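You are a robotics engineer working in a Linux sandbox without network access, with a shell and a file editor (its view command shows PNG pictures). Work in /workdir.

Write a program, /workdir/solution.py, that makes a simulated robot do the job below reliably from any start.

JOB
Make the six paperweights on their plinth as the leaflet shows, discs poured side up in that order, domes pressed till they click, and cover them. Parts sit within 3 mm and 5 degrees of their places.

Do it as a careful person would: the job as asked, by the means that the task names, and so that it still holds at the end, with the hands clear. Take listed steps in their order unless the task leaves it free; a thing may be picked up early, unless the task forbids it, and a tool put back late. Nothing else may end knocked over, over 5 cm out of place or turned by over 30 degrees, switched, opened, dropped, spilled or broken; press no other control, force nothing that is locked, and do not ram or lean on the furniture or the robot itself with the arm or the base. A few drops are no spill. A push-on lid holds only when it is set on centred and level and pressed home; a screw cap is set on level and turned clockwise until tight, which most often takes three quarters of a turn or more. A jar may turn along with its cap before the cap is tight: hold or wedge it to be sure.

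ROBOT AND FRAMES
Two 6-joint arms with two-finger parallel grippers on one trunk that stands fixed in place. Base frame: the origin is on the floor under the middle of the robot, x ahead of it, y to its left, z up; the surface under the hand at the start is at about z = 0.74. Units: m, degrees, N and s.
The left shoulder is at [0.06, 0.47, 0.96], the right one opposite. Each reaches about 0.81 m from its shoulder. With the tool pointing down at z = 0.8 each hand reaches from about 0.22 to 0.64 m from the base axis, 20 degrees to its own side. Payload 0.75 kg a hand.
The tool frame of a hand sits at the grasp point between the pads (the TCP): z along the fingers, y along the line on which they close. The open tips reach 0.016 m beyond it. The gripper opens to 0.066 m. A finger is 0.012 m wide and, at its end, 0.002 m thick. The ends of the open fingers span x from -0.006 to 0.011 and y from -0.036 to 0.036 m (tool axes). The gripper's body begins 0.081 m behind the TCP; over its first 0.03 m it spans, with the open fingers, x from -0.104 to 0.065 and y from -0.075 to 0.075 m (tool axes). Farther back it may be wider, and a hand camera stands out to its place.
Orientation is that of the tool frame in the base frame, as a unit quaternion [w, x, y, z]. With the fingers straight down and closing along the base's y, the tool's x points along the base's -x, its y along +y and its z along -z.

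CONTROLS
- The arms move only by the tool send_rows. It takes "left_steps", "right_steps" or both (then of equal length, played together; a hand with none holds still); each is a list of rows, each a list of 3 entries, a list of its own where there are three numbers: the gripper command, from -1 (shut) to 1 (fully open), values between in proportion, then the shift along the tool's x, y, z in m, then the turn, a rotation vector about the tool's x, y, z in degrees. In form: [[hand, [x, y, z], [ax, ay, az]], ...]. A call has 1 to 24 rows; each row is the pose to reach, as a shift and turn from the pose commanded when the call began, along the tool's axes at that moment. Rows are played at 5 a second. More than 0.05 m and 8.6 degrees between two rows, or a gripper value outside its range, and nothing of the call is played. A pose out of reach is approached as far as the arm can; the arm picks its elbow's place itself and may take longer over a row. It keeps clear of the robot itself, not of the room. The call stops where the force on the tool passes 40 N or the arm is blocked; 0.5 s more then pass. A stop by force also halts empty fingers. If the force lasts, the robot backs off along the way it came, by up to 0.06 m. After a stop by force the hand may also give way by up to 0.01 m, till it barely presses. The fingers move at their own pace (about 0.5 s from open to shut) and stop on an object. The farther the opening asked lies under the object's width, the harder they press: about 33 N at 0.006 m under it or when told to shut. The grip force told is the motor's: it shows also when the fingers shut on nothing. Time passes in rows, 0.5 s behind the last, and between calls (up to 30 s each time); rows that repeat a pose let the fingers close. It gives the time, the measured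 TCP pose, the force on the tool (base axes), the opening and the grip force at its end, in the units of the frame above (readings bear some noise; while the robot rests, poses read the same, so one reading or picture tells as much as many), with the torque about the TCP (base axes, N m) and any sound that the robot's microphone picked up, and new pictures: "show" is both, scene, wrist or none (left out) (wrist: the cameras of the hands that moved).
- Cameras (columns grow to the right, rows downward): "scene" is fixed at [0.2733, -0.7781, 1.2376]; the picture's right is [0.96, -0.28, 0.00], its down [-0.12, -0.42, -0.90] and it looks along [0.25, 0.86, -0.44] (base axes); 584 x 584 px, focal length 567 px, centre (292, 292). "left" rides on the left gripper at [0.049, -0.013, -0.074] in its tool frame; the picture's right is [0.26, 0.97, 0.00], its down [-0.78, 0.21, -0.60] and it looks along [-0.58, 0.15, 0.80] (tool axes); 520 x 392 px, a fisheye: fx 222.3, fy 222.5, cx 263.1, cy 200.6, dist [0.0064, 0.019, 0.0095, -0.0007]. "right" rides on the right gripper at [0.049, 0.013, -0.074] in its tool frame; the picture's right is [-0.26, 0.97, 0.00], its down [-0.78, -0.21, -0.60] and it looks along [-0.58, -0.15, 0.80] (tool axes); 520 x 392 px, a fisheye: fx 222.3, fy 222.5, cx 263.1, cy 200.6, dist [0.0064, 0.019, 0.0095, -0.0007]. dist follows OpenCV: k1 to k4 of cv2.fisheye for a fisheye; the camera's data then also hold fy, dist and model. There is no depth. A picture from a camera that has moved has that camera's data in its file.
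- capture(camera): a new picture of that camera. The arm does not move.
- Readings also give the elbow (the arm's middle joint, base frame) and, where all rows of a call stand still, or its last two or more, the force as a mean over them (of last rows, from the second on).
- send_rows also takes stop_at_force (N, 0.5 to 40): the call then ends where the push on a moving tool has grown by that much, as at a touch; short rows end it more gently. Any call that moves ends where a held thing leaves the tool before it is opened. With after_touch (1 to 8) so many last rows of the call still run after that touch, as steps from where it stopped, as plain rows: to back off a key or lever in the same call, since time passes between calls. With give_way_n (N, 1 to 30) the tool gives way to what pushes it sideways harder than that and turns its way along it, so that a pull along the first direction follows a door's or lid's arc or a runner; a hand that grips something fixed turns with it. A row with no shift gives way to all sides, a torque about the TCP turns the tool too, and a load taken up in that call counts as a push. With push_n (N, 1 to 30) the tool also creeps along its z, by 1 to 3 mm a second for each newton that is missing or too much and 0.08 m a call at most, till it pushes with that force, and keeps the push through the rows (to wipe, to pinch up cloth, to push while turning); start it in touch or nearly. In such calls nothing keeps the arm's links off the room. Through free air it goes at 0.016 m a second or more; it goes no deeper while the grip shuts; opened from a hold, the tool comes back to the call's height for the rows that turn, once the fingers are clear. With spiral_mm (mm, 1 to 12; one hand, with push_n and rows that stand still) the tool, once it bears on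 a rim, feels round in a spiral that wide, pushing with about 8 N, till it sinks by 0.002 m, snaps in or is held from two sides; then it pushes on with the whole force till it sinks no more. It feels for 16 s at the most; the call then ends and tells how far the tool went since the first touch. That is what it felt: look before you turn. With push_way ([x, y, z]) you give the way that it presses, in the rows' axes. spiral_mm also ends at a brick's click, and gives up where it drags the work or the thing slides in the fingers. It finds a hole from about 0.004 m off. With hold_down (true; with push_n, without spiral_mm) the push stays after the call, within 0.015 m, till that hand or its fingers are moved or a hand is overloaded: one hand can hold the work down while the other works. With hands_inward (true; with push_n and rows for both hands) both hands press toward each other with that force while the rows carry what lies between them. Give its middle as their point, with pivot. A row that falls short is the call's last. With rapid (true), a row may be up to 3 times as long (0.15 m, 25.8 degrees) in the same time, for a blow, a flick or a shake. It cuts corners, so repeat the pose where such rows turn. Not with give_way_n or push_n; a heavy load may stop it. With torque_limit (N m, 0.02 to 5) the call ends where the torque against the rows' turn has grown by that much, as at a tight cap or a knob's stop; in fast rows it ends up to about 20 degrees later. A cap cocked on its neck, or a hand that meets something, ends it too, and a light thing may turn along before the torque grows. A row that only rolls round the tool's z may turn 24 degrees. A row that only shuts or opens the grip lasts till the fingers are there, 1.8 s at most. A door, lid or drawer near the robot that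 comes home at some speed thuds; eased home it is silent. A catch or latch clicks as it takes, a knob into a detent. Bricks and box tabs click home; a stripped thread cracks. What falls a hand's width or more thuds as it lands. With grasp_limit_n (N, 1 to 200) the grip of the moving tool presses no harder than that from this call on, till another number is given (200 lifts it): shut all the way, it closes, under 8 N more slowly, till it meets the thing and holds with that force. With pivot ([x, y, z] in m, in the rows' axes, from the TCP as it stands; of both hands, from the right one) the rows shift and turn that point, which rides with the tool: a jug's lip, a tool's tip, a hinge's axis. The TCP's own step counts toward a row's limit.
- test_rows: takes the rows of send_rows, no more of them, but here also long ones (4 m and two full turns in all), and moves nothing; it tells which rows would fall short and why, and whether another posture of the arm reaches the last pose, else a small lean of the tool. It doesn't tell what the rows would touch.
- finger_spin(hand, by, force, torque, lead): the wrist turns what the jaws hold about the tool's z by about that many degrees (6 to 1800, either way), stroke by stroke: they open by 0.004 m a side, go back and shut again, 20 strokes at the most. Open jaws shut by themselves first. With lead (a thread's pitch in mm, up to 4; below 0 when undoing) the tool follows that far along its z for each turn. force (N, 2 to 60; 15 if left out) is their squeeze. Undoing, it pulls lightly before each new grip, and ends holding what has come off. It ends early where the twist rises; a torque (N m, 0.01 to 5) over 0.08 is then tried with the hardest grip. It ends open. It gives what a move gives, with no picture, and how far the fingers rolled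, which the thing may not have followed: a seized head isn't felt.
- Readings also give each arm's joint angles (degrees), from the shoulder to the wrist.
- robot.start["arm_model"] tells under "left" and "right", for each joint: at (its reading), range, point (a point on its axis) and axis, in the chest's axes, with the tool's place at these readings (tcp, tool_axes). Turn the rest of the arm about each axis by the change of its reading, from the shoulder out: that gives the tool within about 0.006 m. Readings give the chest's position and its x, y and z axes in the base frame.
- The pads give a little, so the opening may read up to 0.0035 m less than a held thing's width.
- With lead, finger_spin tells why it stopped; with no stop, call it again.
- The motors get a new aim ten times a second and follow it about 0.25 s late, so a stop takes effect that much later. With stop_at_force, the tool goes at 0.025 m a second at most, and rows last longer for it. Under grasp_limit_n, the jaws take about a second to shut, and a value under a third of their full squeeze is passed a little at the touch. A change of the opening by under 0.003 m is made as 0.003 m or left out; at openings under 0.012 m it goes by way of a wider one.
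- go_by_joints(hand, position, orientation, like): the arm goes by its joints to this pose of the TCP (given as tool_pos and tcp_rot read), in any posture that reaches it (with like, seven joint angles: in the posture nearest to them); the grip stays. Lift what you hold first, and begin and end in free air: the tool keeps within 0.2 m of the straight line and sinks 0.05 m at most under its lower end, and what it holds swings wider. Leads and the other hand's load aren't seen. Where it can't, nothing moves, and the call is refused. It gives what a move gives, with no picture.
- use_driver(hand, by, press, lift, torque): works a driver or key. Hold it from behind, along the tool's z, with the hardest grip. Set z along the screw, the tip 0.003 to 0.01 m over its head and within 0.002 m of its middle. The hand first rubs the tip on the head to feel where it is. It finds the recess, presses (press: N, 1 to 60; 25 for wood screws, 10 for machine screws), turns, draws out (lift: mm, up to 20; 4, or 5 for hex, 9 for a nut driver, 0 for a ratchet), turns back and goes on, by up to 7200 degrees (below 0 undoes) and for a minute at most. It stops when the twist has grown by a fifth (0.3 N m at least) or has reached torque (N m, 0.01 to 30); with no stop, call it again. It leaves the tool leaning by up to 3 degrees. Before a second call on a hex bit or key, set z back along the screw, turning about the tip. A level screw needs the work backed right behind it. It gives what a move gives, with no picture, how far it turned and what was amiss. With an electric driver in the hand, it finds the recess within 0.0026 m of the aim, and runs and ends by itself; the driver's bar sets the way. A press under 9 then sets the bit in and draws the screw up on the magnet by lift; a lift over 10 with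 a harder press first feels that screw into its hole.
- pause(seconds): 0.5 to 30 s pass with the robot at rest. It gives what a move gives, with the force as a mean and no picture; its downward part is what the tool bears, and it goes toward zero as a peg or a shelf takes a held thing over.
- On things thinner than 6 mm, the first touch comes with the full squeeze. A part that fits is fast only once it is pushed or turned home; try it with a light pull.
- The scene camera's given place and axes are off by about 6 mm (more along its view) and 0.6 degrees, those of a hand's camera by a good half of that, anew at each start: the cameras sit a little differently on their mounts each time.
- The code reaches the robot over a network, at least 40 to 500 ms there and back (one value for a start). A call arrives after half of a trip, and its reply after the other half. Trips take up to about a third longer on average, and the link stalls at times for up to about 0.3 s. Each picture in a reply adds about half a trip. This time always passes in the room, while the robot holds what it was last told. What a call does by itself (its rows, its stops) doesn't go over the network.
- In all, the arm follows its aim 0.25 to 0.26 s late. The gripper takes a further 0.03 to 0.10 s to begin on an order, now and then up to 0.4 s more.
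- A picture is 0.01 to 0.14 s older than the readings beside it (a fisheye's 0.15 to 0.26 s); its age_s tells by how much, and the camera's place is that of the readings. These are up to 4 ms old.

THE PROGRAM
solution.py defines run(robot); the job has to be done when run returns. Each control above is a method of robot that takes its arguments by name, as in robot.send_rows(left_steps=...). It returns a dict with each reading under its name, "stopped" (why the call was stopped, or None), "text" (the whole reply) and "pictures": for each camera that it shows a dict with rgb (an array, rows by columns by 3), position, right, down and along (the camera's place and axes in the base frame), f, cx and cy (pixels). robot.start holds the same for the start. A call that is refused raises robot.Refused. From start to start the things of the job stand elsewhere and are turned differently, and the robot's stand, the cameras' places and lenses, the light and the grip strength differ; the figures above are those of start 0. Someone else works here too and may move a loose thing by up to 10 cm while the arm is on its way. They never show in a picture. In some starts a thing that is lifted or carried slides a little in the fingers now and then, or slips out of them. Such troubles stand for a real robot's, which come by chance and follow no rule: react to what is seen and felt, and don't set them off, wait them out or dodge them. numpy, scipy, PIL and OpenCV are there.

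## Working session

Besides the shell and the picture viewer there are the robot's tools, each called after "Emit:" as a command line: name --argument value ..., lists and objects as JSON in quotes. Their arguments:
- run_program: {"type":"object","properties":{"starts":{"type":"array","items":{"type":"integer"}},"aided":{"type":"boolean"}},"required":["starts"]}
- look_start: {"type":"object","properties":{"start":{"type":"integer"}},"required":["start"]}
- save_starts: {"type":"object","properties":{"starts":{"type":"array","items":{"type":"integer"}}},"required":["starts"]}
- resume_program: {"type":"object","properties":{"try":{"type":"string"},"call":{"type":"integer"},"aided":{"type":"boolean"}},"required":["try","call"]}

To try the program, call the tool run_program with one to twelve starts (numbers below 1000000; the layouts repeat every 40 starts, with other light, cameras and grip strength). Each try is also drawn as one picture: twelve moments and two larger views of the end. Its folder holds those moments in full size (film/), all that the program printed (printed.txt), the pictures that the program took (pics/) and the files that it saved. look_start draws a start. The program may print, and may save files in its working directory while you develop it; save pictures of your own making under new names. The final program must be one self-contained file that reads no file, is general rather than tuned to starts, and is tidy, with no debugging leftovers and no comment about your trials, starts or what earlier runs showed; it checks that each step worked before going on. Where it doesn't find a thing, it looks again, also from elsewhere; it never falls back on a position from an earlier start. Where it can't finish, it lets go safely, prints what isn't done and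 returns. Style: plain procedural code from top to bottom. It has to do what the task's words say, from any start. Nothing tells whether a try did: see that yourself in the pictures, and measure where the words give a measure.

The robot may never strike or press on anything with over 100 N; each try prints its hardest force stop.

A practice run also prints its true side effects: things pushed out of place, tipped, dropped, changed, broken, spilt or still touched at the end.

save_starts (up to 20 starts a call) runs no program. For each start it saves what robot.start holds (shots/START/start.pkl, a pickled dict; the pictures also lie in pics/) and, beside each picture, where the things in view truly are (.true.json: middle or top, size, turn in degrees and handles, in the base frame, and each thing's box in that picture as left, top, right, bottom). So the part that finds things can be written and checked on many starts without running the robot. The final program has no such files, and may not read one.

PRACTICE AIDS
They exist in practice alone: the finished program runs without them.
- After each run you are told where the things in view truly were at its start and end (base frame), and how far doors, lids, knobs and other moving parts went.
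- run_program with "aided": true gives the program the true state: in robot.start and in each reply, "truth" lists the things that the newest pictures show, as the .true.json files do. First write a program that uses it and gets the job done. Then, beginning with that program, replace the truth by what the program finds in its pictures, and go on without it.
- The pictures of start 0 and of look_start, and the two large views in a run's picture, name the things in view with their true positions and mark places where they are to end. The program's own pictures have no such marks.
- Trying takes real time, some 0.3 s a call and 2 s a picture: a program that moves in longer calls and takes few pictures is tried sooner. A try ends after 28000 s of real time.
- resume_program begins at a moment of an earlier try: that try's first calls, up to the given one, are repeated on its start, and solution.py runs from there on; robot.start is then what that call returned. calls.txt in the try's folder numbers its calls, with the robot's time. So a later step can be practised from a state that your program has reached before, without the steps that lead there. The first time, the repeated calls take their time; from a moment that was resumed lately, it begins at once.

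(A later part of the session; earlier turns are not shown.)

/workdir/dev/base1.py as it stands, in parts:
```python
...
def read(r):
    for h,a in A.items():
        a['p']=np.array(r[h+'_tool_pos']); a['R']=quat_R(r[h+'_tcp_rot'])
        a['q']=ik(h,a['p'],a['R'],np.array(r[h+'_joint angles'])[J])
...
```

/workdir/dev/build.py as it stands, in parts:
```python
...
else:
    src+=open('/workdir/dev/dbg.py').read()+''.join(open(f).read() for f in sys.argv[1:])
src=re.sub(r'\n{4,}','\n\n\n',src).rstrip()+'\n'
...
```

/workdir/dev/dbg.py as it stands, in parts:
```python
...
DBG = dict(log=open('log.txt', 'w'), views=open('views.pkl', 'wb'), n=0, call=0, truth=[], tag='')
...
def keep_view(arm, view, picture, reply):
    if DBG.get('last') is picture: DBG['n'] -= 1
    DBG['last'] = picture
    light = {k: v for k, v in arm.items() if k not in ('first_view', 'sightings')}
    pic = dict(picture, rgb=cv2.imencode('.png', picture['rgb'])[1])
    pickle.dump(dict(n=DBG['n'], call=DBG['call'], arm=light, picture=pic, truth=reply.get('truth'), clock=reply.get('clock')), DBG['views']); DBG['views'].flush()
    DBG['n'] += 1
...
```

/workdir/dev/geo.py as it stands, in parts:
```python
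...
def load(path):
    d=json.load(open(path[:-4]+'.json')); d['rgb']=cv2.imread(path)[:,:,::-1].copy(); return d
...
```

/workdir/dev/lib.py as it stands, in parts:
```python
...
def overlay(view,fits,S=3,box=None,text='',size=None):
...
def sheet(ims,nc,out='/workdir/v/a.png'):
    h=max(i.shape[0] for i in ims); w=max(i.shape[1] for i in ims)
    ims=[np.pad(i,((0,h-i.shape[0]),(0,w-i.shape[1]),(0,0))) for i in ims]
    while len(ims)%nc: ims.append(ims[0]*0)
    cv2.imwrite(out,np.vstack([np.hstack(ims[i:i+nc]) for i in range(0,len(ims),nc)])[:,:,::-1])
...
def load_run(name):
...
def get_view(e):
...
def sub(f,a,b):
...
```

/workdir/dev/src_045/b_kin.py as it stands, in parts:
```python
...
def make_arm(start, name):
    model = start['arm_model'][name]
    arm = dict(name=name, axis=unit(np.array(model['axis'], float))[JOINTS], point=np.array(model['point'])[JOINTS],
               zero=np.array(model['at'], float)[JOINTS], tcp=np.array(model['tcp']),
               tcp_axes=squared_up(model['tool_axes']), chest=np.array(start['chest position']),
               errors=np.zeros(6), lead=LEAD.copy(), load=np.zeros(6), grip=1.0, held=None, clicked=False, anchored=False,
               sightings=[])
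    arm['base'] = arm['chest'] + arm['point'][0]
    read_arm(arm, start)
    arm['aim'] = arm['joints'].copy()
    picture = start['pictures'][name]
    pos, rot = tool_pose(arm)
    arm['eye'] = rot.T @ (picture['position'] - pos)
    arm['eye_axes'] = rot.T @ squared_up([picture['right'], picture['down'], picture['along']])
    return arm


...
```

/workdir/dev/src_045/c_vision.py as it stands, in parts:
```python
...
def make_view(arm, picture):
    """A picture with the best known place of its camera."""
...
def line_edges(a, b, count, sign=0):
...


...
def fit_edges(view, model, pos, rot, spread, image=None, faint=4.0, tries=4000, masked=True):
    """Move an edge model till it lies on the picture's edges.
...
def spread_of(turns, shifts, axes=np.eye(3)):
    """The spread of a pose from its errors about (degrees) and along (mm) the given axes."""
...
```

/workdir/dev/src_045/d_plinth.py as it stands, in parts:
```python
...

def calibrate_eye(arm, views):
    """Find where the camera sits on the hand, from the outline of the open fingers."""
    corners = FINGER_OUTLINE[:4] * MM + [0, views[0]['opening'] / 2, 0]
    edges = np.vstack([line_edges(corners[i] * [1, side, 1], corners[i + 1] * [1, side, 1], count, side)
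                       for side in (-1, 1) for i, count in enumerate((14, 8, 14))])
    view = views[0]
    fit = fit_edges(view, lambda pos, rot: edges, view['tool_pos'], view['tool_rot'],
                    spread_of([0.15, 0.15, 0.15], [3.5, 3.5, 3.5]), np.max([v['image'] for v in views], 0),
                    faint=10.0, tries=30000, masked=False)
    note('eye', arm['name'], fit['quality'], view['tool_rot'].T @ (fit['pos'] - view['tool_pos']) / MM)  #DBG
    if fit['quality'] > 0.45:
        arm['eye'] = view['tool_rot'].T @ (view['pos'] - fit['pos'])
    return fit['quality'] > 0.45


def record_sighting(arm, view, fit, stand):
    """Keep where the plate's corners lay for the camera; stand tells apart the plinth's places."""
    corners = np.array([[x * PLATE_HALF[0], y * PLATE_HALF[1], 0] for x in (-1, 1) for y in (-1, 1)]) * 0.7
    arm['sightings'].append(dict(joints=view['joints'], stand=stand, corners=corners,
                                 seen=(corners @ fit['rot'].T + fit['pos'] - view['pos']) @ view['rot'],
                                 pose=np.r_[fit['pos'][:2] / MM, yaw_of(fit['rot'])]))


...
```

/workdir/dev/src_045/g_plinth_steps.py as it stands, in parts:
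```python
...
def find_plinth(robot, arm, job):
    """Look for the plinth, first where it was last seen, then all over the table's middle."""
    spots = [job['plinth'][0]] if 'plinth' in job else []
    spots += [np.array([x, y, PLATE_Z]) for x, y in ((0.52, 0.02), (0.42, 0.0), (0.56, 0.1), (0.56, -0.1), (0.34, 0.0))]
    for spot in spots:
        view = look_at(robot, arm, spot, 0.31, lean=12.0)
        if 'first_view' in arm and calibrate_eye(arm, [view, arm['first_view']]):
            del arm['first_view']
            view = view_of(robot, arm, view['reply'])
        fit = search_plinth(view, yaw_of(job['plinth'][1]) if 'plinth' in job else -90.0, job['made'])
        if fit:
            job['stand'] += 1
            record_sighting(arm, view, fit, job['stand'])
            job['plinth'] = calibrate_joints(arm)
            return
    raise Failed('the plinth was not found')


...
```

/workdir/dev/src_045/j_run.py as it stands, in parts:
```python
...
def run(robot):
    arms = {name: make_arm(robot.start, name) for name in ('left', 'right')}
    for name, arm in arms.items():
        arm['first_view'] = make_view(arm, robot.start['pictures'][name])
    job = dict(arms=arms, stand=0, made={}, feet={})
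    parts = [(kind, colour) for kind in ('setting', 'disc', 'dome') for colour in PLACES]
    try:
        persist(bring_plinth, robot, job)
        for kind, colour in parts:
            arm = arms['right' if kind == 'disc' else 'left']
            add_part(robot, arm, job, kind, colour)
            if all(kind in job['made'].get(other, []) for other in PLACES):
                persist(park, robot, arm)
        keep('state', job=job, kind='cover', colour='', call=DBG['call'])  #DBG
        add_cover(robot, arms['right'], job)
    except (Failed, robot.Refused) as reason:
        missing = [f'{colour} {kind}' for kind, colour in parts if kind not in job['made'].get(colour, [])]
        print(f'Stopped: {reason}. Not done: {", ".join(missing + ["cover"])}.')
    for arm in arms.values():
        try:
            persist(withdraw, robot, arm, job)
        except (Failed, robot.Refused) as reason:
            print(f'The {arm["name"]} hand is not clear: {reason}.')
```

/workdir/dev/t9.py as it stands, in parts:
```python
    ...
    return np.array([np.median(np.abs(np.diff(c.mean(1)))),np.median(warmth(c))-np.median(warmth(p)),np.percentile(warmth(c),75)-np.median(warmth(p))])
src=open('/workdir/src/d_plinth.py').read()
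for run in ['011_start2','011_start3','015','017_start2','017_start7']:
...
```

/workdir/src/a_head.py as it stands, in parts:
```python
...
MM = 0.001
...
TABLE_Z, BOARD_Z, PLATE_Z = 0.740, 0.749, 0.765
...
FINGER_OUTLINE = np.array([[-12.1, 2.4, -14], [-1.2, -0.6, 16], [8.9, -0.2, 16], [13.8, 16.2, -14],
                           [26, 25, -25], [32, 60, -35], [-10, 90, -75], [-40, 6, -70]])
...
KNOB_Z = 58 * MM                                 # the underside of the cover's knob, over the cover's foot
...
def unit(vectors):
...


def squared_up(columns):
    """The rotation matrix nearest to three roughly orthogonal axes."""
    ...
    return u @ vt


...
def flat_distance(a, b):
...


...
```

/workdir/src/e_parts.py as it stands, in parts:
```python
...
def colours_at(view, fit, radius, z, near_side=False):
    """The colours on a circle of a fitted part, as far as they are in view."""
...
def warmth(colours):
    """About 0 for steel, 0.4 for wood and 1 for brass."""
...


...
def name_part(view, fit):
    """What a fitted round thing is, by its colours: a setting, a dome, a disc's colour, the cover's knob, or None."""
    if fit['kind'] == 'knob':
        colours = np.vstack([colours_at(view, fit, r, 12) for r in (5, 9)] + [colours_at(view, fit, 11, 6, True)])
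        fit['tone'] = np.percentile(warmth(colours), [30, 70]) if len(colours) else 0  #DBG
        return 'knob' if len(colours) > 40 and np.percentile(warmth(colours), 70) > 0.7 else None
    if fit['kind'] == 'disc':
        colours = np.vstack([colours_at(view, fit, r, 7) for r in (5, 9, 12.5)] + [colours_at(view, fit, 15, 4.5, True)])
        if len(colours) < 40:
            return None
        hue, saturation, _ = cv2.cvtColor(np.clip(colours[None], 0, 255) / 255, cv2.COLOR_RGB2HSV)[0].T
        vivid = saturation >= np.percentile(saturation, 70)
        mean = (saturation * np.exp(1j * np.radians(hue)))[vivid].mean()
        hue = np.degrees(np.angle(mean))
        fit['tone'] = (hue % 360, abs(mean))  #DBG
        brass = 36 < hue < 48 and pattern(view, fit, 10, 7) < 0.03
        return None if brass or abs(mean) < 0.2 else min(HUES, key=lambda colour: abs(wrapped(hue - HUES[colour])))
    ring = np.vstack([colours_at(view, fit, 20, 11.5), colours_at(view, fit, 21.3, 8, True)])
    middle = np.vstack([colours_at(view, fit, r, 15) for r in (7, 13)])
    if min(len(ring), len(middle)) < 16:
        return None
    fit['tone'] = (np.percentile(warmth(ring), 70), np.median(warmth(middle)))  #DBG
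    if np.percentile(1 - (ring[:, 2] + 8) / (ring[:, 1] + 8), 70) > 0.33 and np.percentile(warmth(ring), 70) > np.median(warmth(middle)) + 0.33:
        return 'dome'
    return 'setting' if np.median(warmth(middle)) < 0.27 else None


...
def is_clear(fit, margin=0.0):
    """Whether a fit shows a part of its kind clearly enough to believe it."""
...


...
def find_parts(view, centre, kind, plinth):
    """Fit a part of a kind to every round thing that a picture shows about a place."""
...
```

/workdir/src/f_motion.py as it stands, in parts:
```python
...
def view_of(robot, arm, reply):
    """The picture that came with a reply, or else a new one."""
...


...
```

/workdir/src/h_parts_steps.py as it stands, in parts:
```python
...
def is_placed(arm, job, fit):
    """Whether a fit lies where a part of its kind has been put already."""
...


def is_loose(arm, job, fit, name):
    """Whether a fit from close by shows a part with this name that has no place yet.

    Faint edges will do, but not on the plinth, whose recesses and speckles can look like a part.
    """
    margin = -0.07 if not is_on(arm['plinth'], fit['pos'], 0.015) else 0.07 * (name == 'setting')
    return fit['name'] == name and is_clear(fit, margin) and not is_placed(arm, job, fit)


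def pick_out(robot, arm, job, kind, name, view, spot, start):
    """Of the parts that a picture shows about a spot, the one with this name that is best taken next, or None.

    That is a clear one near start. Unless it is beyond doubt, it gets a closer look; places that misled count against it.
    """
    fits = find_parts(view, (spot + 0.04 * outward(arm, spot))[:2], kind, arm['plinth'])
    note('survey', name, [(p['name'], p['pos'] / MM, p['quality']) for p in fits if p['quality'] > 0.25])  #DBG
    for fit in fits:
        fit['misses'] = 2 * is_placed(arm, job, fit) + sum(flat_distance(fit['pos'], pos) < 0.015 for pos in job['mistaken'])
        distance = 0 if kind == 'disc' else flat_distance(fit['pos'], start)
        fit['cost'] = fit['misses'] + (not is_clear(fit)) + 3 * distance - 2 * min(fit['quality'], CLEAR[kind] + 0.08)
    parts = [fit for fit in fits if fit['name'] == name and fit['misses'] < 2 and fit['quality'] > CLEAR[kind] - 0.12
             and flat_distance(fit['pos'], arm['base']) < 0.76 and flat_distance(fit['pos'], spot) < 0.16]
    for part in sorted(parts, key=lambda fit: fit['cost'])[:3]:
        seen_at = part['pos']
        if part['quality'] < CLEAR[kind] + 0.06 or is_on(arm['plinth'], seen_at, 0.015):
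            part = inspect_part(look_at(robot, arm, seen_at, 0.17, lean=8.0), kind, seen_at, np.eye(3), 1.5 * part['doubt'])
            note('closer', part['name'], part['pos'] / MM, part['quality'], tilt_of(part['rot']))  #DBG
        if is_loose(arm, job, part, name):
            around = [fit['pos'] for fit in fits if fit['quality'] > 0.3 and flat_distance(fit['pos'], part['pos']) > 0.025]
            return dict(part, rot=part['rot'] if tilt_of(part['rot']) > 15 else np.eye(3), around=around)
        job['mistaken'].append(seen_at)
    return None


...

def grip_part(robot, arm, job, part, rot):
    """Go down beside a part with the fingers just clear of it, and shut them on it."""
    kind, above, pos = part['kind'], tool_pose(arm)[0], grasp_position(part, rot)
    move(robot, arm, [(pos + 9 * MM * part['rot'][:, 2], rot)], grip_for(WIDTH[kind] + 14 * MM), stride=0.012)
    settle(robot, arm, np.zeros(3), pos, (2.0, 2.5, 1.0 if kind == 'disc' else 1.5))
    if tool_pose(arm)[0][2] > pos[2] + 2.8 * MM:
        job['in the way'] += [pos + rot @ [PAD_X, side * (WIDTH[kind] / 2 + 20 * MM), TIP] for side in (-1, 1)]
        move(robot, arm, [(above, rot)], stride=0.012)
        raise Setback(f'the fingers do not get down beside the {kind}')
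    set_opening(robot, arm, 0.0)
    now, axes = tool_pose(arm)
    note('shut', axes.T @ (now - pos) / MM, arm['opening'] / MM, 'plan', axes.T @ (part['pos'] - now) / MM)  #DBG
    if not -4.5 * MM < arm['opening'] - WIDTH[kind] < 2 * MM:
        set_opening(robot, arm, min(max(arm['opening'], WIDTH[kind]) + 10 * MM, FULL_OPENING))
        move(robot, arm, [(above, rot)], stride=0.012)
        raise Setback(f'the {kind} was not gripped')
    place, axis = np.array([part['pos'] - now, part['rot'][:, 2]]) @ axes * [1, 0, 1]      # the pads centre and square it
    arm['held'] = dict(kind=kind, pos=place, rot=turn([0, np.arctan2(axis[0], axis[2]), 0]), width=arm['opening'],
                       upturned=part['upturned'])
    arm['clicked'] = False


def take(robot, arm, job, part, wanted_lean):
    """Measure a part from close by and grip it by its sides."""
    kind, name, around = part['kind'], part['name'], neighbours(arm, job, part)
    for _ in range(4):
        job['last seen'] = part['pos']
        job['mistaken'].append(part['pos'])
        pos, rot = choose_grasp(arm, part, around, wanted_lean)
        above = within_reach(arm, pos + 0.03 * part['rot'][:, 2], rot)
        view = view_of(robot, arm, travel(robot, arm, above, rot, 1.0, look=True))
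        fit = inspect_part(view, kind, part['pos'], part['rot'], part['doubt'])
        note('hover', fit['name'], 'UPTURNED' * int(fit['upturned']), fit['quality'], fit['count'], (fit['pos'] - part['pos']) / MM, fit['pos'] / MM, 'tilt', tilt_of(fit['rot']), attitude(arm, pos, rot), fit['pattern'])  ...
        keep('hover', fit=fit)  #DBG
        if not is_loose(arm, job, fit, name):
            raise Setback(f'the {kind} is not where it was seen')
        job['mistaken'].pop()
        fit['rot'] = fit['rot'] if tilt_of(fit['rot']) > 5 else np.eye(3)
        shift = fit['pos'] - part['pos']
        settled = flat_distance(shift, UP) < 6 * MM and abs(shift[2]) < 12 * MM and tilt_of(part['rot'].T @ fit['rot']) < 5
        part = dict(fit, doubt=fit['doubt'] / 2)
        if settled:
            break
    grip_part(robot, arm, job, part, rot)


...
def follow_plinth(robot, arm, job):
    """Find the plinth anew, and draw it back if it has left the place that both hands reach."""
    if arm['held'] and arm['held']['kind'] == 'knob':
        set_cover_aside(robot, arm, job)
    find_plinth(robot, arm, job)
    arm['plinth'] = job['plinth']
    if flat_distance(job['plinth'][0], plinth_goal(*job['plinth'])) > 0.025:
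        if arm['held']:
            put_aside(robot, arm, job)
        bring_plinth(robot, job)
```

```bash
cd /workdir; cat > /tmp/t5.py <<'EOF'
exec(open('/workdir/dev/lib.py').read())
V,K=load_run('050_start80')
ims=[]
for n in (10,11,12,13,50):
    v=get_view(V[n])
    corners = FINGER_OUTLINE[:4] * MM + [0, v['opening'] / 2, 0]
    edges = np.vstack([line_edges(corners[i] * [1, side, 1], corners[i + 1] * [1, side, 1], count, side) for side in (-1, 1) for i, count in enumerate((14, 8, 14))])
    res=[]
    for s,tr in ((3.5,30000),(3.5,100000),(6,100000)):
        fit = fit_edges(v, lambda pos, rot: edges, v['tool_pos'], v['tool_rot'], spread_of([0.15]*3,[s]*3), faint=10.0, tries=tr, masked=False)
        res.append((round(fit['quality'],2),(v['tool_rot'].T @ (fit['pos'] - v['tool_pos']) / MM).round(1)))
    print(n,res)
    ims.append(overlay(v,[fit],S=1,text=n))
sheet(ims,3)
EOF
python3 /tmp/t5.py; ls runs/050_start80 runs/050_start80/pics | head -20
```

```text
10 [(0.39, array([4.3, 2. , 0.1])), (0.4, array([4.1, 2.1, 0.6])), (0.73, array([ 7.8, -0.1, -8.9]))]
11 [(0.41, array([ 4.5,  1.9, -0.4])), (0.42, array([ 4.4,  1.9, -0.3])), (0.71, array([ 7.9,  0. , -9.2]))]
12 [(0.38, array([ 4.5,  1.9, -0.3])), (0.38, array([ 4.8,  1.7, -1. ])), (0.74, array([ 7.9, -0. , -9.1]))]
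13 [(0.4, array([ 4.5,  1.9, -0.6])), (0.39, array([3.9, 2.2, 1.2])), (0.74, array([ 7.9, -0. , -9.1]))]
50 [(0.42, array([ 4.4,  1.9, -0.3])), (0.42, array([ 4.5,  1.8, -0.6])), (0.74, array([ 7.9, -0.1, -9.2]))]
runs/050_start80:
calls.txt
film
film.png
log.txt
pics
printed.txt
solution.py
views.pkl

runs/050_start80/pics:
000_left.json
000_left.png
000_right.json
000_right.png
000_scene.json
000_scene.png
004_left.json
004_left.png
006_left.json
```

View /workdir/v/a.png

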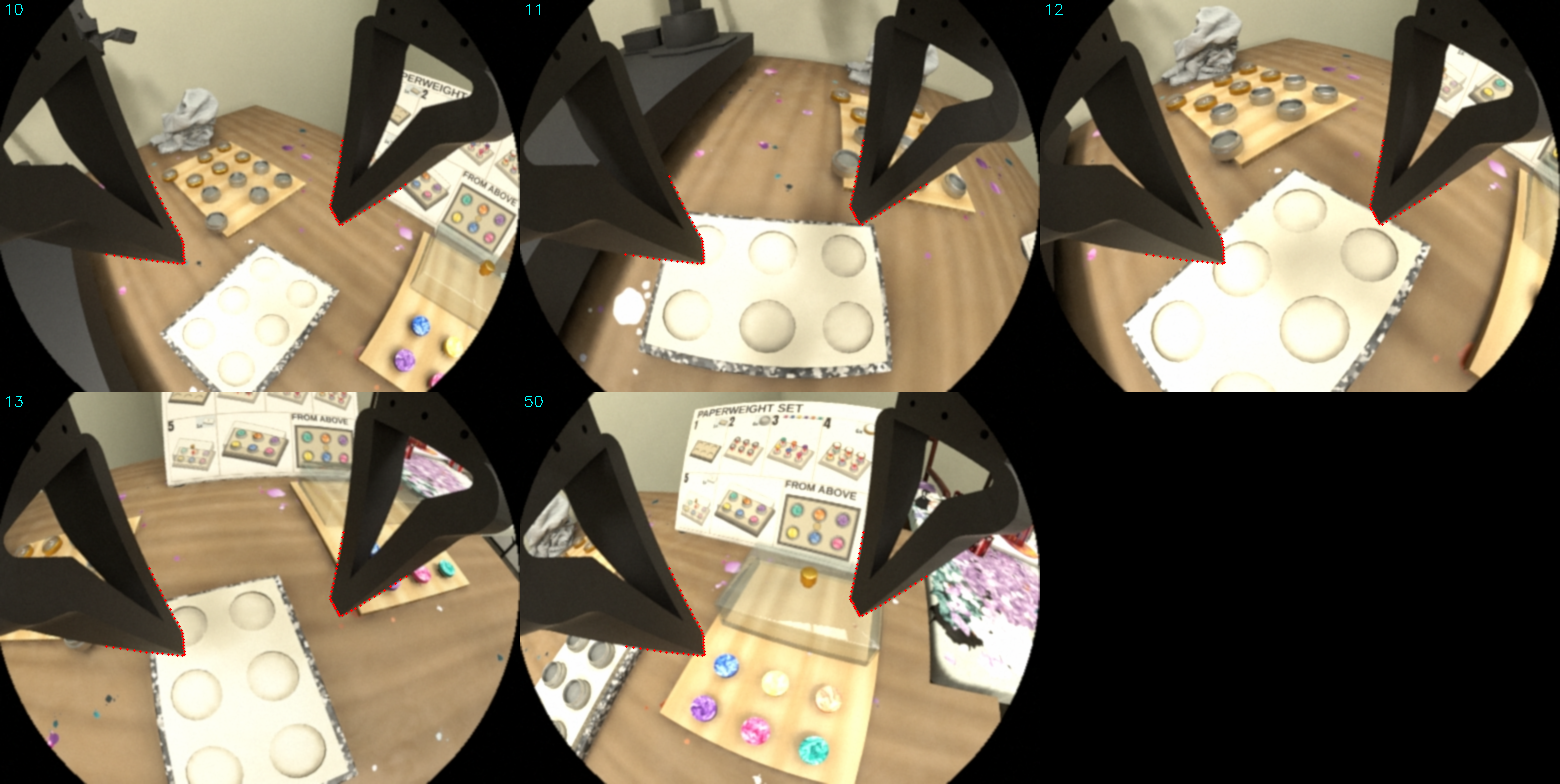

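```bash
cd /workdir; cat > /tmp/e6.py <<'EOF'
exec(open('/workdir/dev/lib.py').read())
s=open('/workdir/src/d_plinth.py').read()
a=s.index('def calibrate_eye'); b=s.index('def record_sighting')
s=s[:a]+'''def calibrate_eye(arm, view):
    """Find where the camera sits on the hand, from the outline of the open fingers. Gives whether that showed."""
    corners = FINGER_OUTLINE[:4] * MM + [0, view['opening'] / 2, 0]
    edges = np.vstack([line_edges(corners[i] * [1, side, 1], corners[i + 1] * [1, side, 1], count, side)
                       for side in (-1, 1) for i, count in enumerate((14, 8, 14))])
    arm['backdrop'] = np.maximum(arm['backdrop'], view['image'])      # the fingers stay dark in all pictures

    def fit_fingers(pos, slack):
        spread = spread_of([0.15] * 3, [slack] * 3)
        return fit_edges(view, lambda *_: edges, pos, view['tool_rot'], spread, arm['backdrop'], 10.0, 20000, masked=False)
    starts = view['tool_pos'] + 8 * MM * np.vstack([np.zeros(3), np.eye(3), -np.eye(3)])
    fit = fit_fingers(max((fit_fingers(pos, 5.0) for pos in starts), key=lambda fit: fit['quality'])['pos'], 2.0)
    note('eye', arm['name'], fit['quality'], view['tool_rot'].T @ (fit['pos'] - view['tool_pos']) / MM)  #DBG
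    if fit['quality'] > 0.55:
        arm['eye'] = view['tool_rot'].T @ (view['pos'] - fit['pos'])
    return fit['quality'] > 0.55


'''+s[b:]
open('/workdir/src/d_plinth.py','w').write(s)
sub('g_plinth',"""        if 'first_view' in arm and calibrate_eye(arm, [view, arm['first_view']]):
            del arm['first_view']
            view = view_of(robot, arm, view['reply'])
""","""        if not arm['sightings']:
            if not calibrate_eye(arm, view):
                continue
            view = view_of(robot, arm, view['reply'])
""")
sub('j_run',"""    for name, arm in arms.items():
        arm['first_view'] = make_view(arm, robot.start['pictures'][name])
""","")
sub('b_kin',"""    arm['eye_axes'] = rot.T @ squared_up([picture['right'], picture['down'], picture['along']])
""","""    arm['eye_axes'] = rot.T @ squared_up([picture['right'], picture['down'], picture['along']])
    arm['backdrop'] = make_view(arm, picture)['image']
""")
sub('/workdir/dev/dbg.py',"('first_view', 'sightings')","('backdrop', 'sightings')")
EOF
python3 /tmp/e6.py; cat > dev/an_eye.py <<'EOF'
exec(open('/workdir/dev/lib.py').read())
import re
def note(*a): global LAST; LAST=a
rng=np.random.default_rng(1)
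for d in sorted(glob.glob('/workdir/runs/050*')+glob.glob('/workdir/runs/032*')):
    name=os.path.basename(d); V,K=load_run(name+'/'[:0]) if 0 else (None,None)
    V={}
    with open(d+'/views.pkl','rb') as f:
        while len(V)<30:
            e=pickle.load(f)
            if 'tag' not in e: V[e['n']]=e
    for hand in ('left','right'):
        e=next(e for e in V.values() if e['arm']['name']==hand)
        first=cv2.GaussianBlur(cv2.imread(d+'/pics/000_%s.png'%hand)[:,:,::-1].astype(np.float32),(0,0),0.6)
        res=[]; t=time.time()
        for k in range(5):
            arm=dict(e['arm'],backdrop=first)
            off=unit(rng.normal(size=3))*(0 if k==0 else 18)*MM; arm['eye']=arm['eye']+off
            v=get_view(dict(e,arm=arm)); ok=calibrate_eye(arm,v); res.append((round(LAST[2],2),((arm['eye']-e['arm']['eye'])*1000).round(1)))
        print(name,hand,'%.1fs'%((time.time()-t)/5),' '.join('%.2f%s'%r for r in res))
EOF
python3 dev/an_eye.py
```

```text
032_start0 left 0.3s 0.78[0.  0.1 0.1] 0.78[ 0. -0. -0.] 0.78[ 0.  -0.  -0.1] 0.77[ 0.1 -0.  -0.2] 0.78[ 0.  -0.   0.1]
032_start0 right 0.3s 0.73[-0.1 -0.   0.3] 0.72[-0.1 -0.   0.1] 0.71[ 0.  -0.   0.1] 0.71[-0.  -0.   0.2] 0.74[ 0.  0. -0.]
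032_start1 left 0.3s 0.79[-0.1  0.   0.1] 0.79[ 0.  -0.1  0. ] 0.79[ 0.  -0.  -0.1] 0.80[-0.  -0.  -0.1] 0.80[-0.1  0.  -0. ]
032_start1 right 0.3s 0.77[ 0.1 -0.  -0.1] 0.77[-0.  -0.1  0. ] 0.30[-12.2  10.9  -7.5] 0.76[ 0.  -0.  -0.1] 0.77[ 0.  0. -0.]
032_start11 left 0.3s 0.75[ 0. -0.  0.] 0.75[-0.  0.  0.] 0.77[ 0.   0.  -0.1] 0.76[-0.1  0.  -0. ] 0.77[-0.  0.  0.]
032_start11 right 0.3s 0.73[ 0.   0.  -0.2] 0.72[-0.  0.  0.] 0.76[ 0.   0.1 -0.1] 0.74[-0.   0.  -0.1] 0.73[ 0.  -0.1  0. ]
032_start13 left 0.3s 0.72[-0.2  0.   0.3] 0.73[-0.   0.  -0.1] 0.73[-0.   0.   0.1] 0.73[-0.1  0.   0.4] 0.73[-0.1  0.   0.3]
032_start13 right 0.3s 0.75[-0.  0. -0.] 0.75[-0. -0.  0.] 0.75[-0.   0.  -0.1] 0.75[ 0.  -0.  -0.3] 0.75[ 0.  -0.  -0.1]
032_start2 left 0.3s 0.74[-0.1  0.   0.1] 0.73[-0.1 -0.   0.1] 0.73[-0.1  0.   0.1] 0.73[-0.1 -0.  -0. ] 0.74[-0.1  0.   0.1]
032_start2 right 0.3s 0.79[ 0.1 -0.1 -0.3] 0.79[-0.  -0.1 -0.1] 0.79[ 0.1 -0.  -0.2] 0.77[ 0.1  0.  -0.1] 0.78[ 0.  -0.1 -0. ]
032_start3 left 0.3s 0.79[-0.1  0.   0.3] 0.78[-0.1 -0.   0.2] 0.79[-0.   0.   0.2] 0.79[-0.1 -0.   0. ] 0.79[ 0.  -0.   0.1]
032_start3 right 0.3s 0.76[ 0. -0.  0.] 0.75[0.  0.  0.1] 0.75[-0.   0.   0.1] 0.74[-0.1 -0.   0.3] 0.74[ 0.  -0.   0.1]
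050_start59 left 0.3s 0.80[-0.   0.1  0.2] 0.80[-0.  0.  0.] 0.80[ 0.   0.  -0.1] 0.81[-0.1  0.1  0.2] 0.80[ 0.  0. -0.]
050_start59 right 0.3s 0.78[-0.1 -0.   0.2] 0.78[0.  0.  0.1] 0.78[0.1 0.  0. ] 0.78[ 0.   0.1 -0. ] 0.77[-0.   0.1  0.1]
050_start80 left 0.3s 0.79[-0.1  0.   0.2] 0.80[ 0.  -0.1  0. ] 0.78[-0.1 -0.1  0.2] 0.79[-0.  -0.   0.2] 0.79[-0.1  0.   0.2]
050_start80 right 0.3s 0.74[-7.9  0.   9.1] 0.74[-7.9  0.1  9.1] 0.38[  3.5  -3.4 -17.3] 0.38[  5.1   3.1 -17. ] 0.38[  9.   -8.2 -13.2]
050_start81 left 0.3s 0.79[-0.1  0.1  0. ] 0.79[-0.1  0.  -0.1] 0.77[-0.1  0.  -0.1] 0.78[-0.1  0.1  0.1] 0.76[-0.1  0.   0.1]
050_start81 right 0.3s 0.80[ 0.1  0.  -0.4] 0.79[ 0.1  0.  -0.3] 0.80[ 0.   0.1 -0.1] 0.80[ 0.   0.1 -0.3] 0.80[ 0.1  0.  -0.3]
050_start82 left 0.3s 0.77[0. 0. 0.] 0.77[-0.   0.1 -0. ] 0.77[0.1 0.  0.1] 0.76[0.  0.1 0.1] 0.77[ 0.   0.  -0.1]
050_start82 right 0.3s 0.75[-0.1  0.1 -0.1] 0.24[-15.1  -2.4  -9.5] 0.76[-0.1  0.1 -0. ] 0.75[-0.1  0.   0.1] 0.76[ 0.1  0.1 -0.3]
050_start83 left 0.3s 0.74[0. 0. 0.] 0.73[ 0.   0.  -0.2] 0.24[17.6  0.   4. ] 0.74[ 0.   0.  -0.1] 0.73[-0.   0.1  0. ]
050_start83 right 0.3s 0.74[0.  0.  0.1] 0.74[ 0.  -0.   0.1] 0.75[ 0.  -0.   0.2] 0.75[0.1 0.  0.1] 0.73[-0.   0.   0.2]
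050_start85 left 0.3s 0.78[-0.  0.  0.] 0.77[0. 0. 0.] 0.76[-0.1  0.   0.2] 0.78[ 0.  -0.   0.1] 0.77[0.  0.  0.1]
050_start85 right 0.3s 0.81[ 0.   0.  -0.2] 0.81[ 0.   0.  -0.1] 0.81[ 0.   0.1 -0. ] 0.81[-0. -0. -0.] 0.81[ 0.1  0.  -0.3]
050_start92 left 0.3s 0.78[ 0.   0.  -0.1] 0.78[ 0.  -0.  -0.1] 0.80[-0.1 -0.  -0. ] 0.78[-0.1 -0.1 -0. ] 0.78[-0.  -0.  -0.1]
050_start92 right 0.3s 0.78[-0.   0.  -0.1] 0.80[-0.   0.1 -0.2] 0.78[ 0. -0. -0.] 0.79[-0.   0.1 -0.1] 0.78[ 0.   0.  -0.1]
050_start94 left 0.3s 0.78[ 0. -0.  0.] 0.79[ 0.  -0.  -0.1] 0.79[-0. -0. -0.] 0.78[ 0.   0.  -0.2] 0.78[-0.   0.   0.1]
050_start94 right 0.3s 0.75[ 0.1 -0.  -0.3] 0.75[ 0.1 -0.  -0.1] 0.74[ 0.  -0.  -0.1] 0.76[ 0.1 -0.   0.1] 0.76[ 0. -0. -0.]
```

```bash
cd /workdir; python3 - <<'EOF'
exec(open('/workdir/dev/lib.py').read())
sub('d_plinth',"starts = view['tool_pos'] + 8 * MM * np.vstack([np.zeros(3), np.eye(3), -np.eye(3)])","starts = view['tool_pos'] + 8 * MM * (np.indices((3, 3, 3)).reshape(3, -1).T - 1)")
EOF
grep -v miss runs/050_start59/log.txt | sed -n '/===== cover/,$p' | cut -c1-230 | head -60
```

```text
c373 v117 ===== cover
c374 v118 survey knob ()
c375 v119 survey knob ((knob [674.5 -217.5 808.0] 0.736))
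c376 v120 survey knob ((knob [674.8 -216.9 806.5] 0.734) (knob [465.4 -110.8 801.7] 0.324))
c377 v121 closer None [470.3 -108.4 797.2] 0.361 15.2
c378 v122 survey knob ()
c379 v123 survey knob ((knob [457.5 -86.6 805.0] 0.43))
c380 v124 closer knob [469.3 -79.1 754.7] 0.515 14.7
c381 v125 cover knob 0.492 [468.9 -79.9 753.8] [0.69 0.96] 84.9 20.8 220 (0.257 0.203 0.2 0.189 0.213 0.195 0.187 0.179 0.275 0.265 0.236 0.235 0.224 0.223 0.21 0.232 0.217 0.268)
c381 v125 SETBACK the cover is not where it was seen
c381 v125 ===== cover
c382 v126 survey knob ()
c383 v127 survey knob ((knob [674.5 -217.2 807.6] 0.73))
c384 v128 survey knob ((knob [677.0 -215.8 804.5] 0.724) (knob [464.8 -122.5 802.2] 0.325))
c385 v129 closer None [467.8 -124.2 804.8] 0.257 0.104
c386 v130 survey knob ()
c387 v131 survey knob ((knob [457.1 -86.9 807.4] 0.38))
c388 v132 closer knob [471.1 -81.9 753.9] 0.483 19.4
c389 v133 cover knob 0.41 [470.0 -78.2 750.2] [0.78 0.99] 174.5 3.5 236 (0.27 0.219 0.195 0.204 0.208 0.214 0.183 0.194 0.215 0.24 0.227 0.233 0.211 0.217 0.214 0.217 0.228 0.276)
c389 v133 SETBACK the cover is not where it was seen
c389 v133 ===== cover
c390 v134 survey knob ()
c391 v135 survey knob ((knob [674.6 -217.1 807.5] 0.729))
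c392 v136 survey knob ((knob [678.4 -216.0 802.6] 0.709) (knob [467.1 -112.0 801.4] 0.292))
c393 v137 survey knob ()
c394 v138 survey knob ((knob [456.5 -87.4 811.2] 0.364))
c395 v139 closer knob [468.5 -80.5 759.2] 0.52 12.8
c396 v140 cover knob 0.459 [468.6 -80.4 757.0] [0.66 0.96] 80.1 25.7 197 (0.246 0.195 0.204 0.191 0.194 0.192 0.194 0.198 0.313 0.292 0.238 0.243 0.236 0.216 0.221 0.217 0.229 0.275)
c396 v140 SETBACK the cover is not where it was seen
c396 v140 ===== cover
c397 v141 survey knob ()
c398 v142 survey knob ((knob [674.8 -216.4 806.7] 0.735))
c399 v143 survey knob ((knob [677.2 -215.9 804.0] 0.71) (knob [466.2 -114.5 806.9] 0.281))
c400 v144 survey knob ()
c401 v145 survey knob ((knob [458.2 -86.7 804.9] 0.398))
c402 v146 survey knob ((knob [676.7 -216.6 807.8] 0.671))
c403 v147 survey knob ()
c404 v148 survey knob ()
c405 v149 survey knob ((knob [676.6 -216.6 806.5] 0.692))
c406 v150 cover knob 0.645 [677.0 -217.6 807.1] [0.76 1.06] 85.4 0.193 236 (0.302 0.203 0.241 0.23 0.218 0.226 0.206 0.625 0.623 0.622 0.623 0.24 0.219 0.222 0.22 0.205 0.217 0.235)
c407 v151 hover knob  0.628 90 [-0.43 0.11 0.29] [676.8 -217.2 807.0] tilt 0.0446 (2.72e-16 26.0) 0.139
c410 v151 shut [-0.34 0.05 0.42] 20.9 plan [5.16 -0.07 15.8]
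c414 v151 ===== cover
c415 v152 survey knob ()
c416 v153 survey knob ()
c417 v154 survey knob ((knob [633.7 -221.6 805.4] 0.756))
c418 v155 cover knob 0.696 [634.9 -222.3 806.6] [0.44 0.76] 85.6 1.6 232 (0.322 0.198 0.205 0.213 0.215 0.219 0.205 0.538 0.534 0.537 0.536 0.214 0.215 0.215 0.22 0.216 0.2 0.284)
c419 v156 hover knob  0.672 82 [-0.16 0.01 -0.21] [635.1 -222.0 806.2] tilt 0.36 (-4.69e-16 14.0) 0.138
c423 v156 shut [-0.39 -0.35 -0.19] 21.1 plan [4.22 0.37 16.1]
c423 v157    hangs 0.552 0.565 133 [4.23 -0.46 15.3] [1.36 0.09 0.04]
c425 v158    hangs 0.56 0.613 131 [4.20 -0.44 15.5] [-0.49 -0.34 -0.14]
c425 v158    plinth 0.71 242 [-0.36 -1.53 -0.78] tilt 0.377
c426 v159    hangs 0.604 0.593 134 [4.16 -0.43 15.5] [-0.04 0.09 -0.61]
c426 v159    plinth 0.631 200 [0.62 0.41 -0.32] tilt 0.359
c426 v159 twist [-0.15 -0.13 -0.28] [-0.83 0.22 18.7]
c428 v160    hangs 0.567 0.57 135 [4.13 -0.38 15.5] [1.10 0.40 0.48]
c428 v160    plinth 0.715 179 [-0.05 -0.06 -0.00] tilt 0.0682
c428 v160    misfit [-0.43 -1.25 4.45] [0.89 0.72 -0.22] -0.0723 [4.68 6.75 2.18 4.25]
c429 v160 down [0.45 -0.09 0.38]
c432 v161 cover knob 0.694 [318.8 5.67 812.9] [0.42 0.92] 84.8 1.0 212 (0.649)
```

```bash
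cd /workdir; python3 dev/sh.py 050_start59 0 3 118 119 124 141 152 153 2>&1 | tail -3; cat dev/sh.py
```

```text
# sh.py run half nc n1 n2 ... : sheet of views with their fits
exec(open('/workdir/dev/lib.py').read())
V,K=load_run(sys.argv[1]); half=int(sys.argv[2]); ims=[]
for n in map(int,sys.argv[4:]):
    fits=[]
    for k in K:
        if k['n']==n and k['tag'] in('gap','placed','hover','fit'): fits=k.get('fits') or [k['fit']]
    ims.append(overlay(get_view(V[n]),fits,S=max(1,round(170/half)) if half else 1,box=half or None,text=n))
sheet(ims,int(sys.argv[3]))
```

View /workdir/v/a.png

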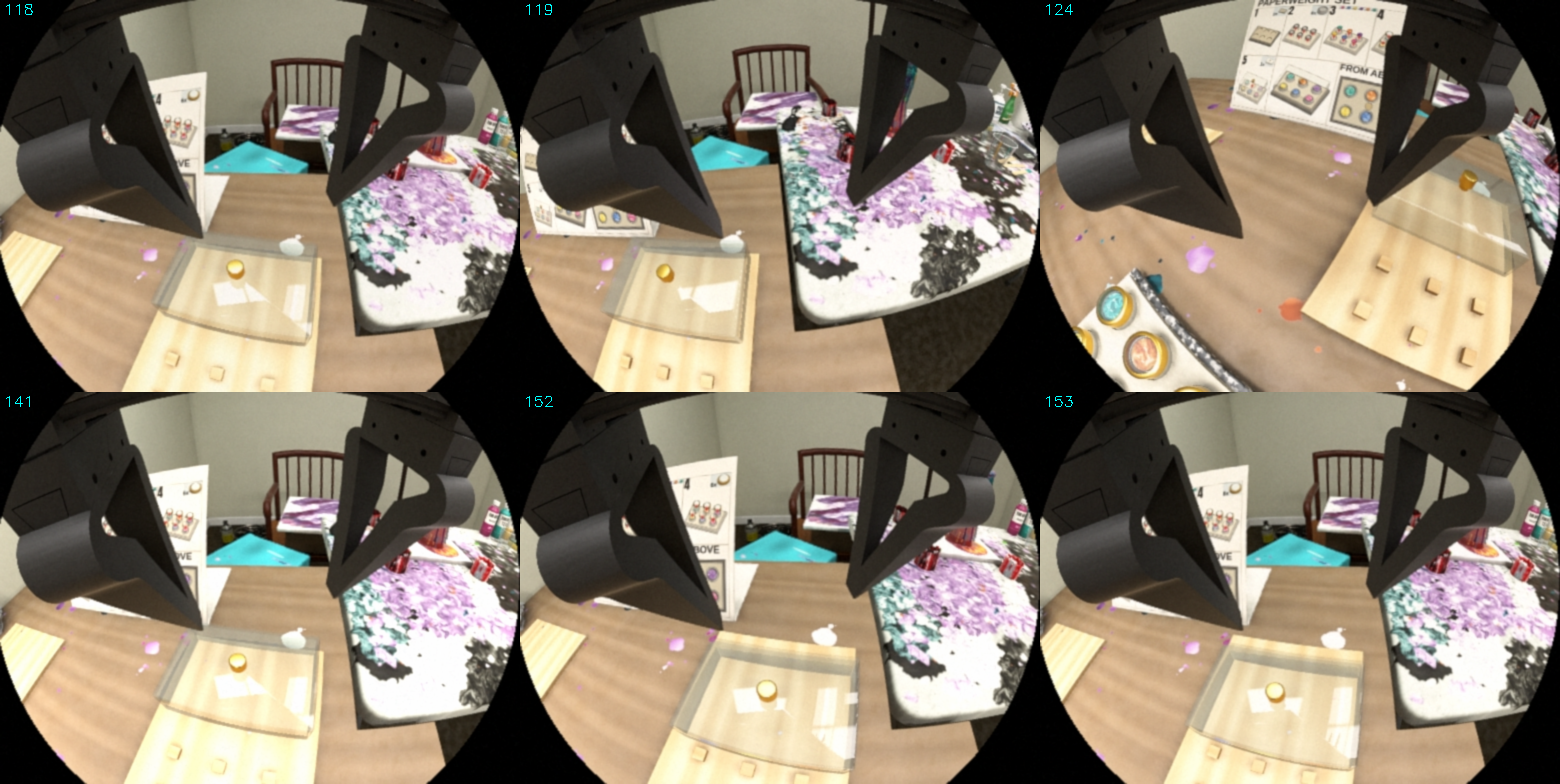

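```bash
cd /workdir; cat > /tmp/e7.py <<'EOF'
exec(open('/workdir/dev/lib.py').read())
sub('e_parts',"""        colours = np.vstack([colours_at(view, fit, r, 12) for r in (5, 9)] + [colours_at(view, fit, 11, 6, True)])
        fit['tone'] = np.percentile(warmth(colours), [30, 70]) if len(colours) else 0  #DBG
        return 'knob' if len(colours) > 40 and np.percentile(warmth(colours), 70) > 0.7 else None""",
"""        colours = np.vstack([colours_at(view, fit, 9, 12)] + [colours_at(view, fit, 11, z, True) for z in (3, 8)])
        fit['tone'] = np.percentile(warmth(colours), [30, 75]) if len(colours) else 0  #DBG
        return 'knob' if len(colours) > 30 and np.percentile(warmth(colours), 75) > 0.7 else None""")
sub('h_parts',"""    return fit['name'] == name and is_clear(fit, margin) and not is_placed(arm, job, fit)
""","""    sunk = fit['pos'][2] < TABLE_Z + KNOB_Z * (name == 'knob') - 0.018
    return fit['name'] == name and is_clear(fit, margin) and not sunk and not is_placed(arm, job, fit)
""")
sub('h_parts',"flat_distance(fit['pos'], spot) < 0.16]","flat_distance(fit['pos'], spot) < (0.22 if kind == 'knob' else 0.16)]")
sub('h_parts',"""    for _ in range(4):
        job['last seen'] = part['pos']
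        job['mistaken'].append(part['pos'])
""","""    job['mistaken'].append(part['pos'])                # till the part is in the hand
    for _ in range(4):
        job['last seen'] = job['mistaken'][-1] = part['pos']
""")
sub('h_parts',"""        job['mistaken'].pop()
        fit['rot'] = fit['rot'] if""","""        fit['rot'] = fit['rot'] if""")
sub('h_parts',"""            break
    grip_part(robot, arm, job, part, rot)
""","""            break
    grip_part(robot, arm, job, part, rot)
    job['mistaken'].pop()
""")
EOF
python3 /tmp/e7.py; cat > /tmp/t6.py <<'EOF'
exec(open('/workdir/dev/lib.py').read())
import re
for d in sorted(glob.glob('/workdir/runs/050*')+glob.glob('/workdir/runs/039*')):
    name=os.path.basename(d); V,K=load_run(name)
    ns=[int(re.search(r' v(\d+)',l).group(1)) for l in open(d+'/log.txt') if 'survey knob' in l]
    for n in (ns[:1] if '59' not in name else [118,119,120,152,153]):
        v=get_view(V[n]); arm=V[n]['arm']
        print(name,n,[((f['pos']*1000).round().tolist(),round(f['quality'],2),f['tone'].round(2).tolist()) for f in find_parts(v,np.array([0.63,-0.24]),'knob',arm['plinth']) if f['quality']>0.28])
EOF
python3 /tmp/t6.py; grep -v miss runs/050_start59/log.txt | grep -B6 -A8 "do not get down" | cut -c1-200
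```

```text
039_start44 121 [([670.0, -290.0, 802.0], 0.67, [0.96, 1.18]), ([817.0, -109.0, 815.0], 0.55, [0.48, 0.72])]
039_start48 131 [([689.0, -290.0, 806.0], 0.68, [0.88, 1.2])]
039_start49 111 [([628.0, -222.0, 806.0], 0.78, [0.72, 0.9])]
039_start50 114 []
039_start51 119 [([608.0, -294.0, 812.0], 0.67, [0.73, 0.93])]
039_start53 119 [([731.0, -234.0, 803.0], 0.71, [0.8, 1.14])]
039_start54 161 [([609.0, -198.0, 806.0], 0.77, [0.71, 0.85])]
039_start55 119 [([663.0, -236.0, 807.0], 0.7, [0.77, 0.96])]
039_start56 122 [([678.0, -262.0, 802.0], 0.67, [0.61, 0.77])]
039_start57 109 [([626.0, -245.0, 804.0], 0.74, [0.76, 0.9])]
039_start58 116 [([677.0, -297.0, 804.0], 0.67, [0.7, 0.96])]
050_start59 118 [([673.0, -218.0, 812.0], 0.69, [0.54, 0.94])]
050_start59 119 [([676.0, -216.0, 805.0], 0.73, [0.77, 1.1])]
050_start59 120 [([675.0, -217.0, 806.0], 0.73, [0.75, 1.12]), ([466.0, -110.0, 801.0], 0.32, [0.4, 1.01])]
050_start59 152 [([634.0, -222.0, 808.0], 0.71, [0.37, 0.89])]
050_start59 153 [([633.0, -223.0, 809.0], 0.76, [0.39, 0.82])]
050_start81 118 [([675.0, -300.0, 805.0], 0.69, [0.89, 1.15])]
050_start82 137 [([721.0, -242.0, 805.0], 0.72, [0.86, 1.23])]
050_start83 124 [([723.0, -289.0, 806.0], 0.7, [0.93, 1.24])]
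050_start85 115 [([624.0, -243.0, 807.0], 0.74, [0.7, 0.86])]
050_start92 117 [([660.0, -269.0, 803.0], 0.75, [0.83, 1.03])]
050_start94 110 [([610.0, -196.0, 803.0], 0.77, [0.76, 0.91])]
c336 v109 REPLY None (heard: snap) (6.3 -10.4 16.4)
c336 v109 press 11 [2.18 0.19 22.2] (6.3 -10.4 16.4)
c337 v109 ===== dome teal
c339 v110 survey dome ((dome [634.4 381.4 749.0] 0.597) (setting [565.2 558.2 748.0] 0.261))
c340 v111 survey dome ((dome [637.3 383.2 749.2] 0.586) (setting [762.6 352.6 746.3] 0.263) (setting [619.9 548.0 747.0] 0.28) (setting [575.6 557.5 749.7] 0.312))
c341 v112 hover dome  0.699 111 [1.23 -0.02 2.11] [638.5 383.2 751.3] tilt 0.728 (-2.97e-15 2.0) (0.0499 0.0534 0.699 0.465)
c348 v112 SETBACK the fingers do not get down beside the dome
c348 v112 ===== dome teal
c349 v113 survey dome ((dome [637.2 383.3 750.8] 0.599) (setting [616.3 543.6 756.0] 0.325) (setting [603.2 570.6 745.3] 0.34))
c350 v114 hover dome  0.643 111 [1.31 -0.26 0.74] [638.5 383.0 751.5] tilt 0.227 (-59.8 1.0) (0.0535 0.0653 0.643 0.415)
c355 v114 shut [-1.63 0.46 -1.26] 42.0 plan [4.95 -0.49 20.9]
c356 v115    held 0.652 110 [3.56 0.05 19.8] tilt [-0.27 8.65 0.08]
c356 v115    plinth 0.733 101 [-1.76 0.52 -0.54] tilt 0.328
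c356 v115 gap dome teal [-2.21 -0.90 26.2]
c358 v115 start 10.0 (-0.118 11.7) [-4.90 0.14 11.6]
```

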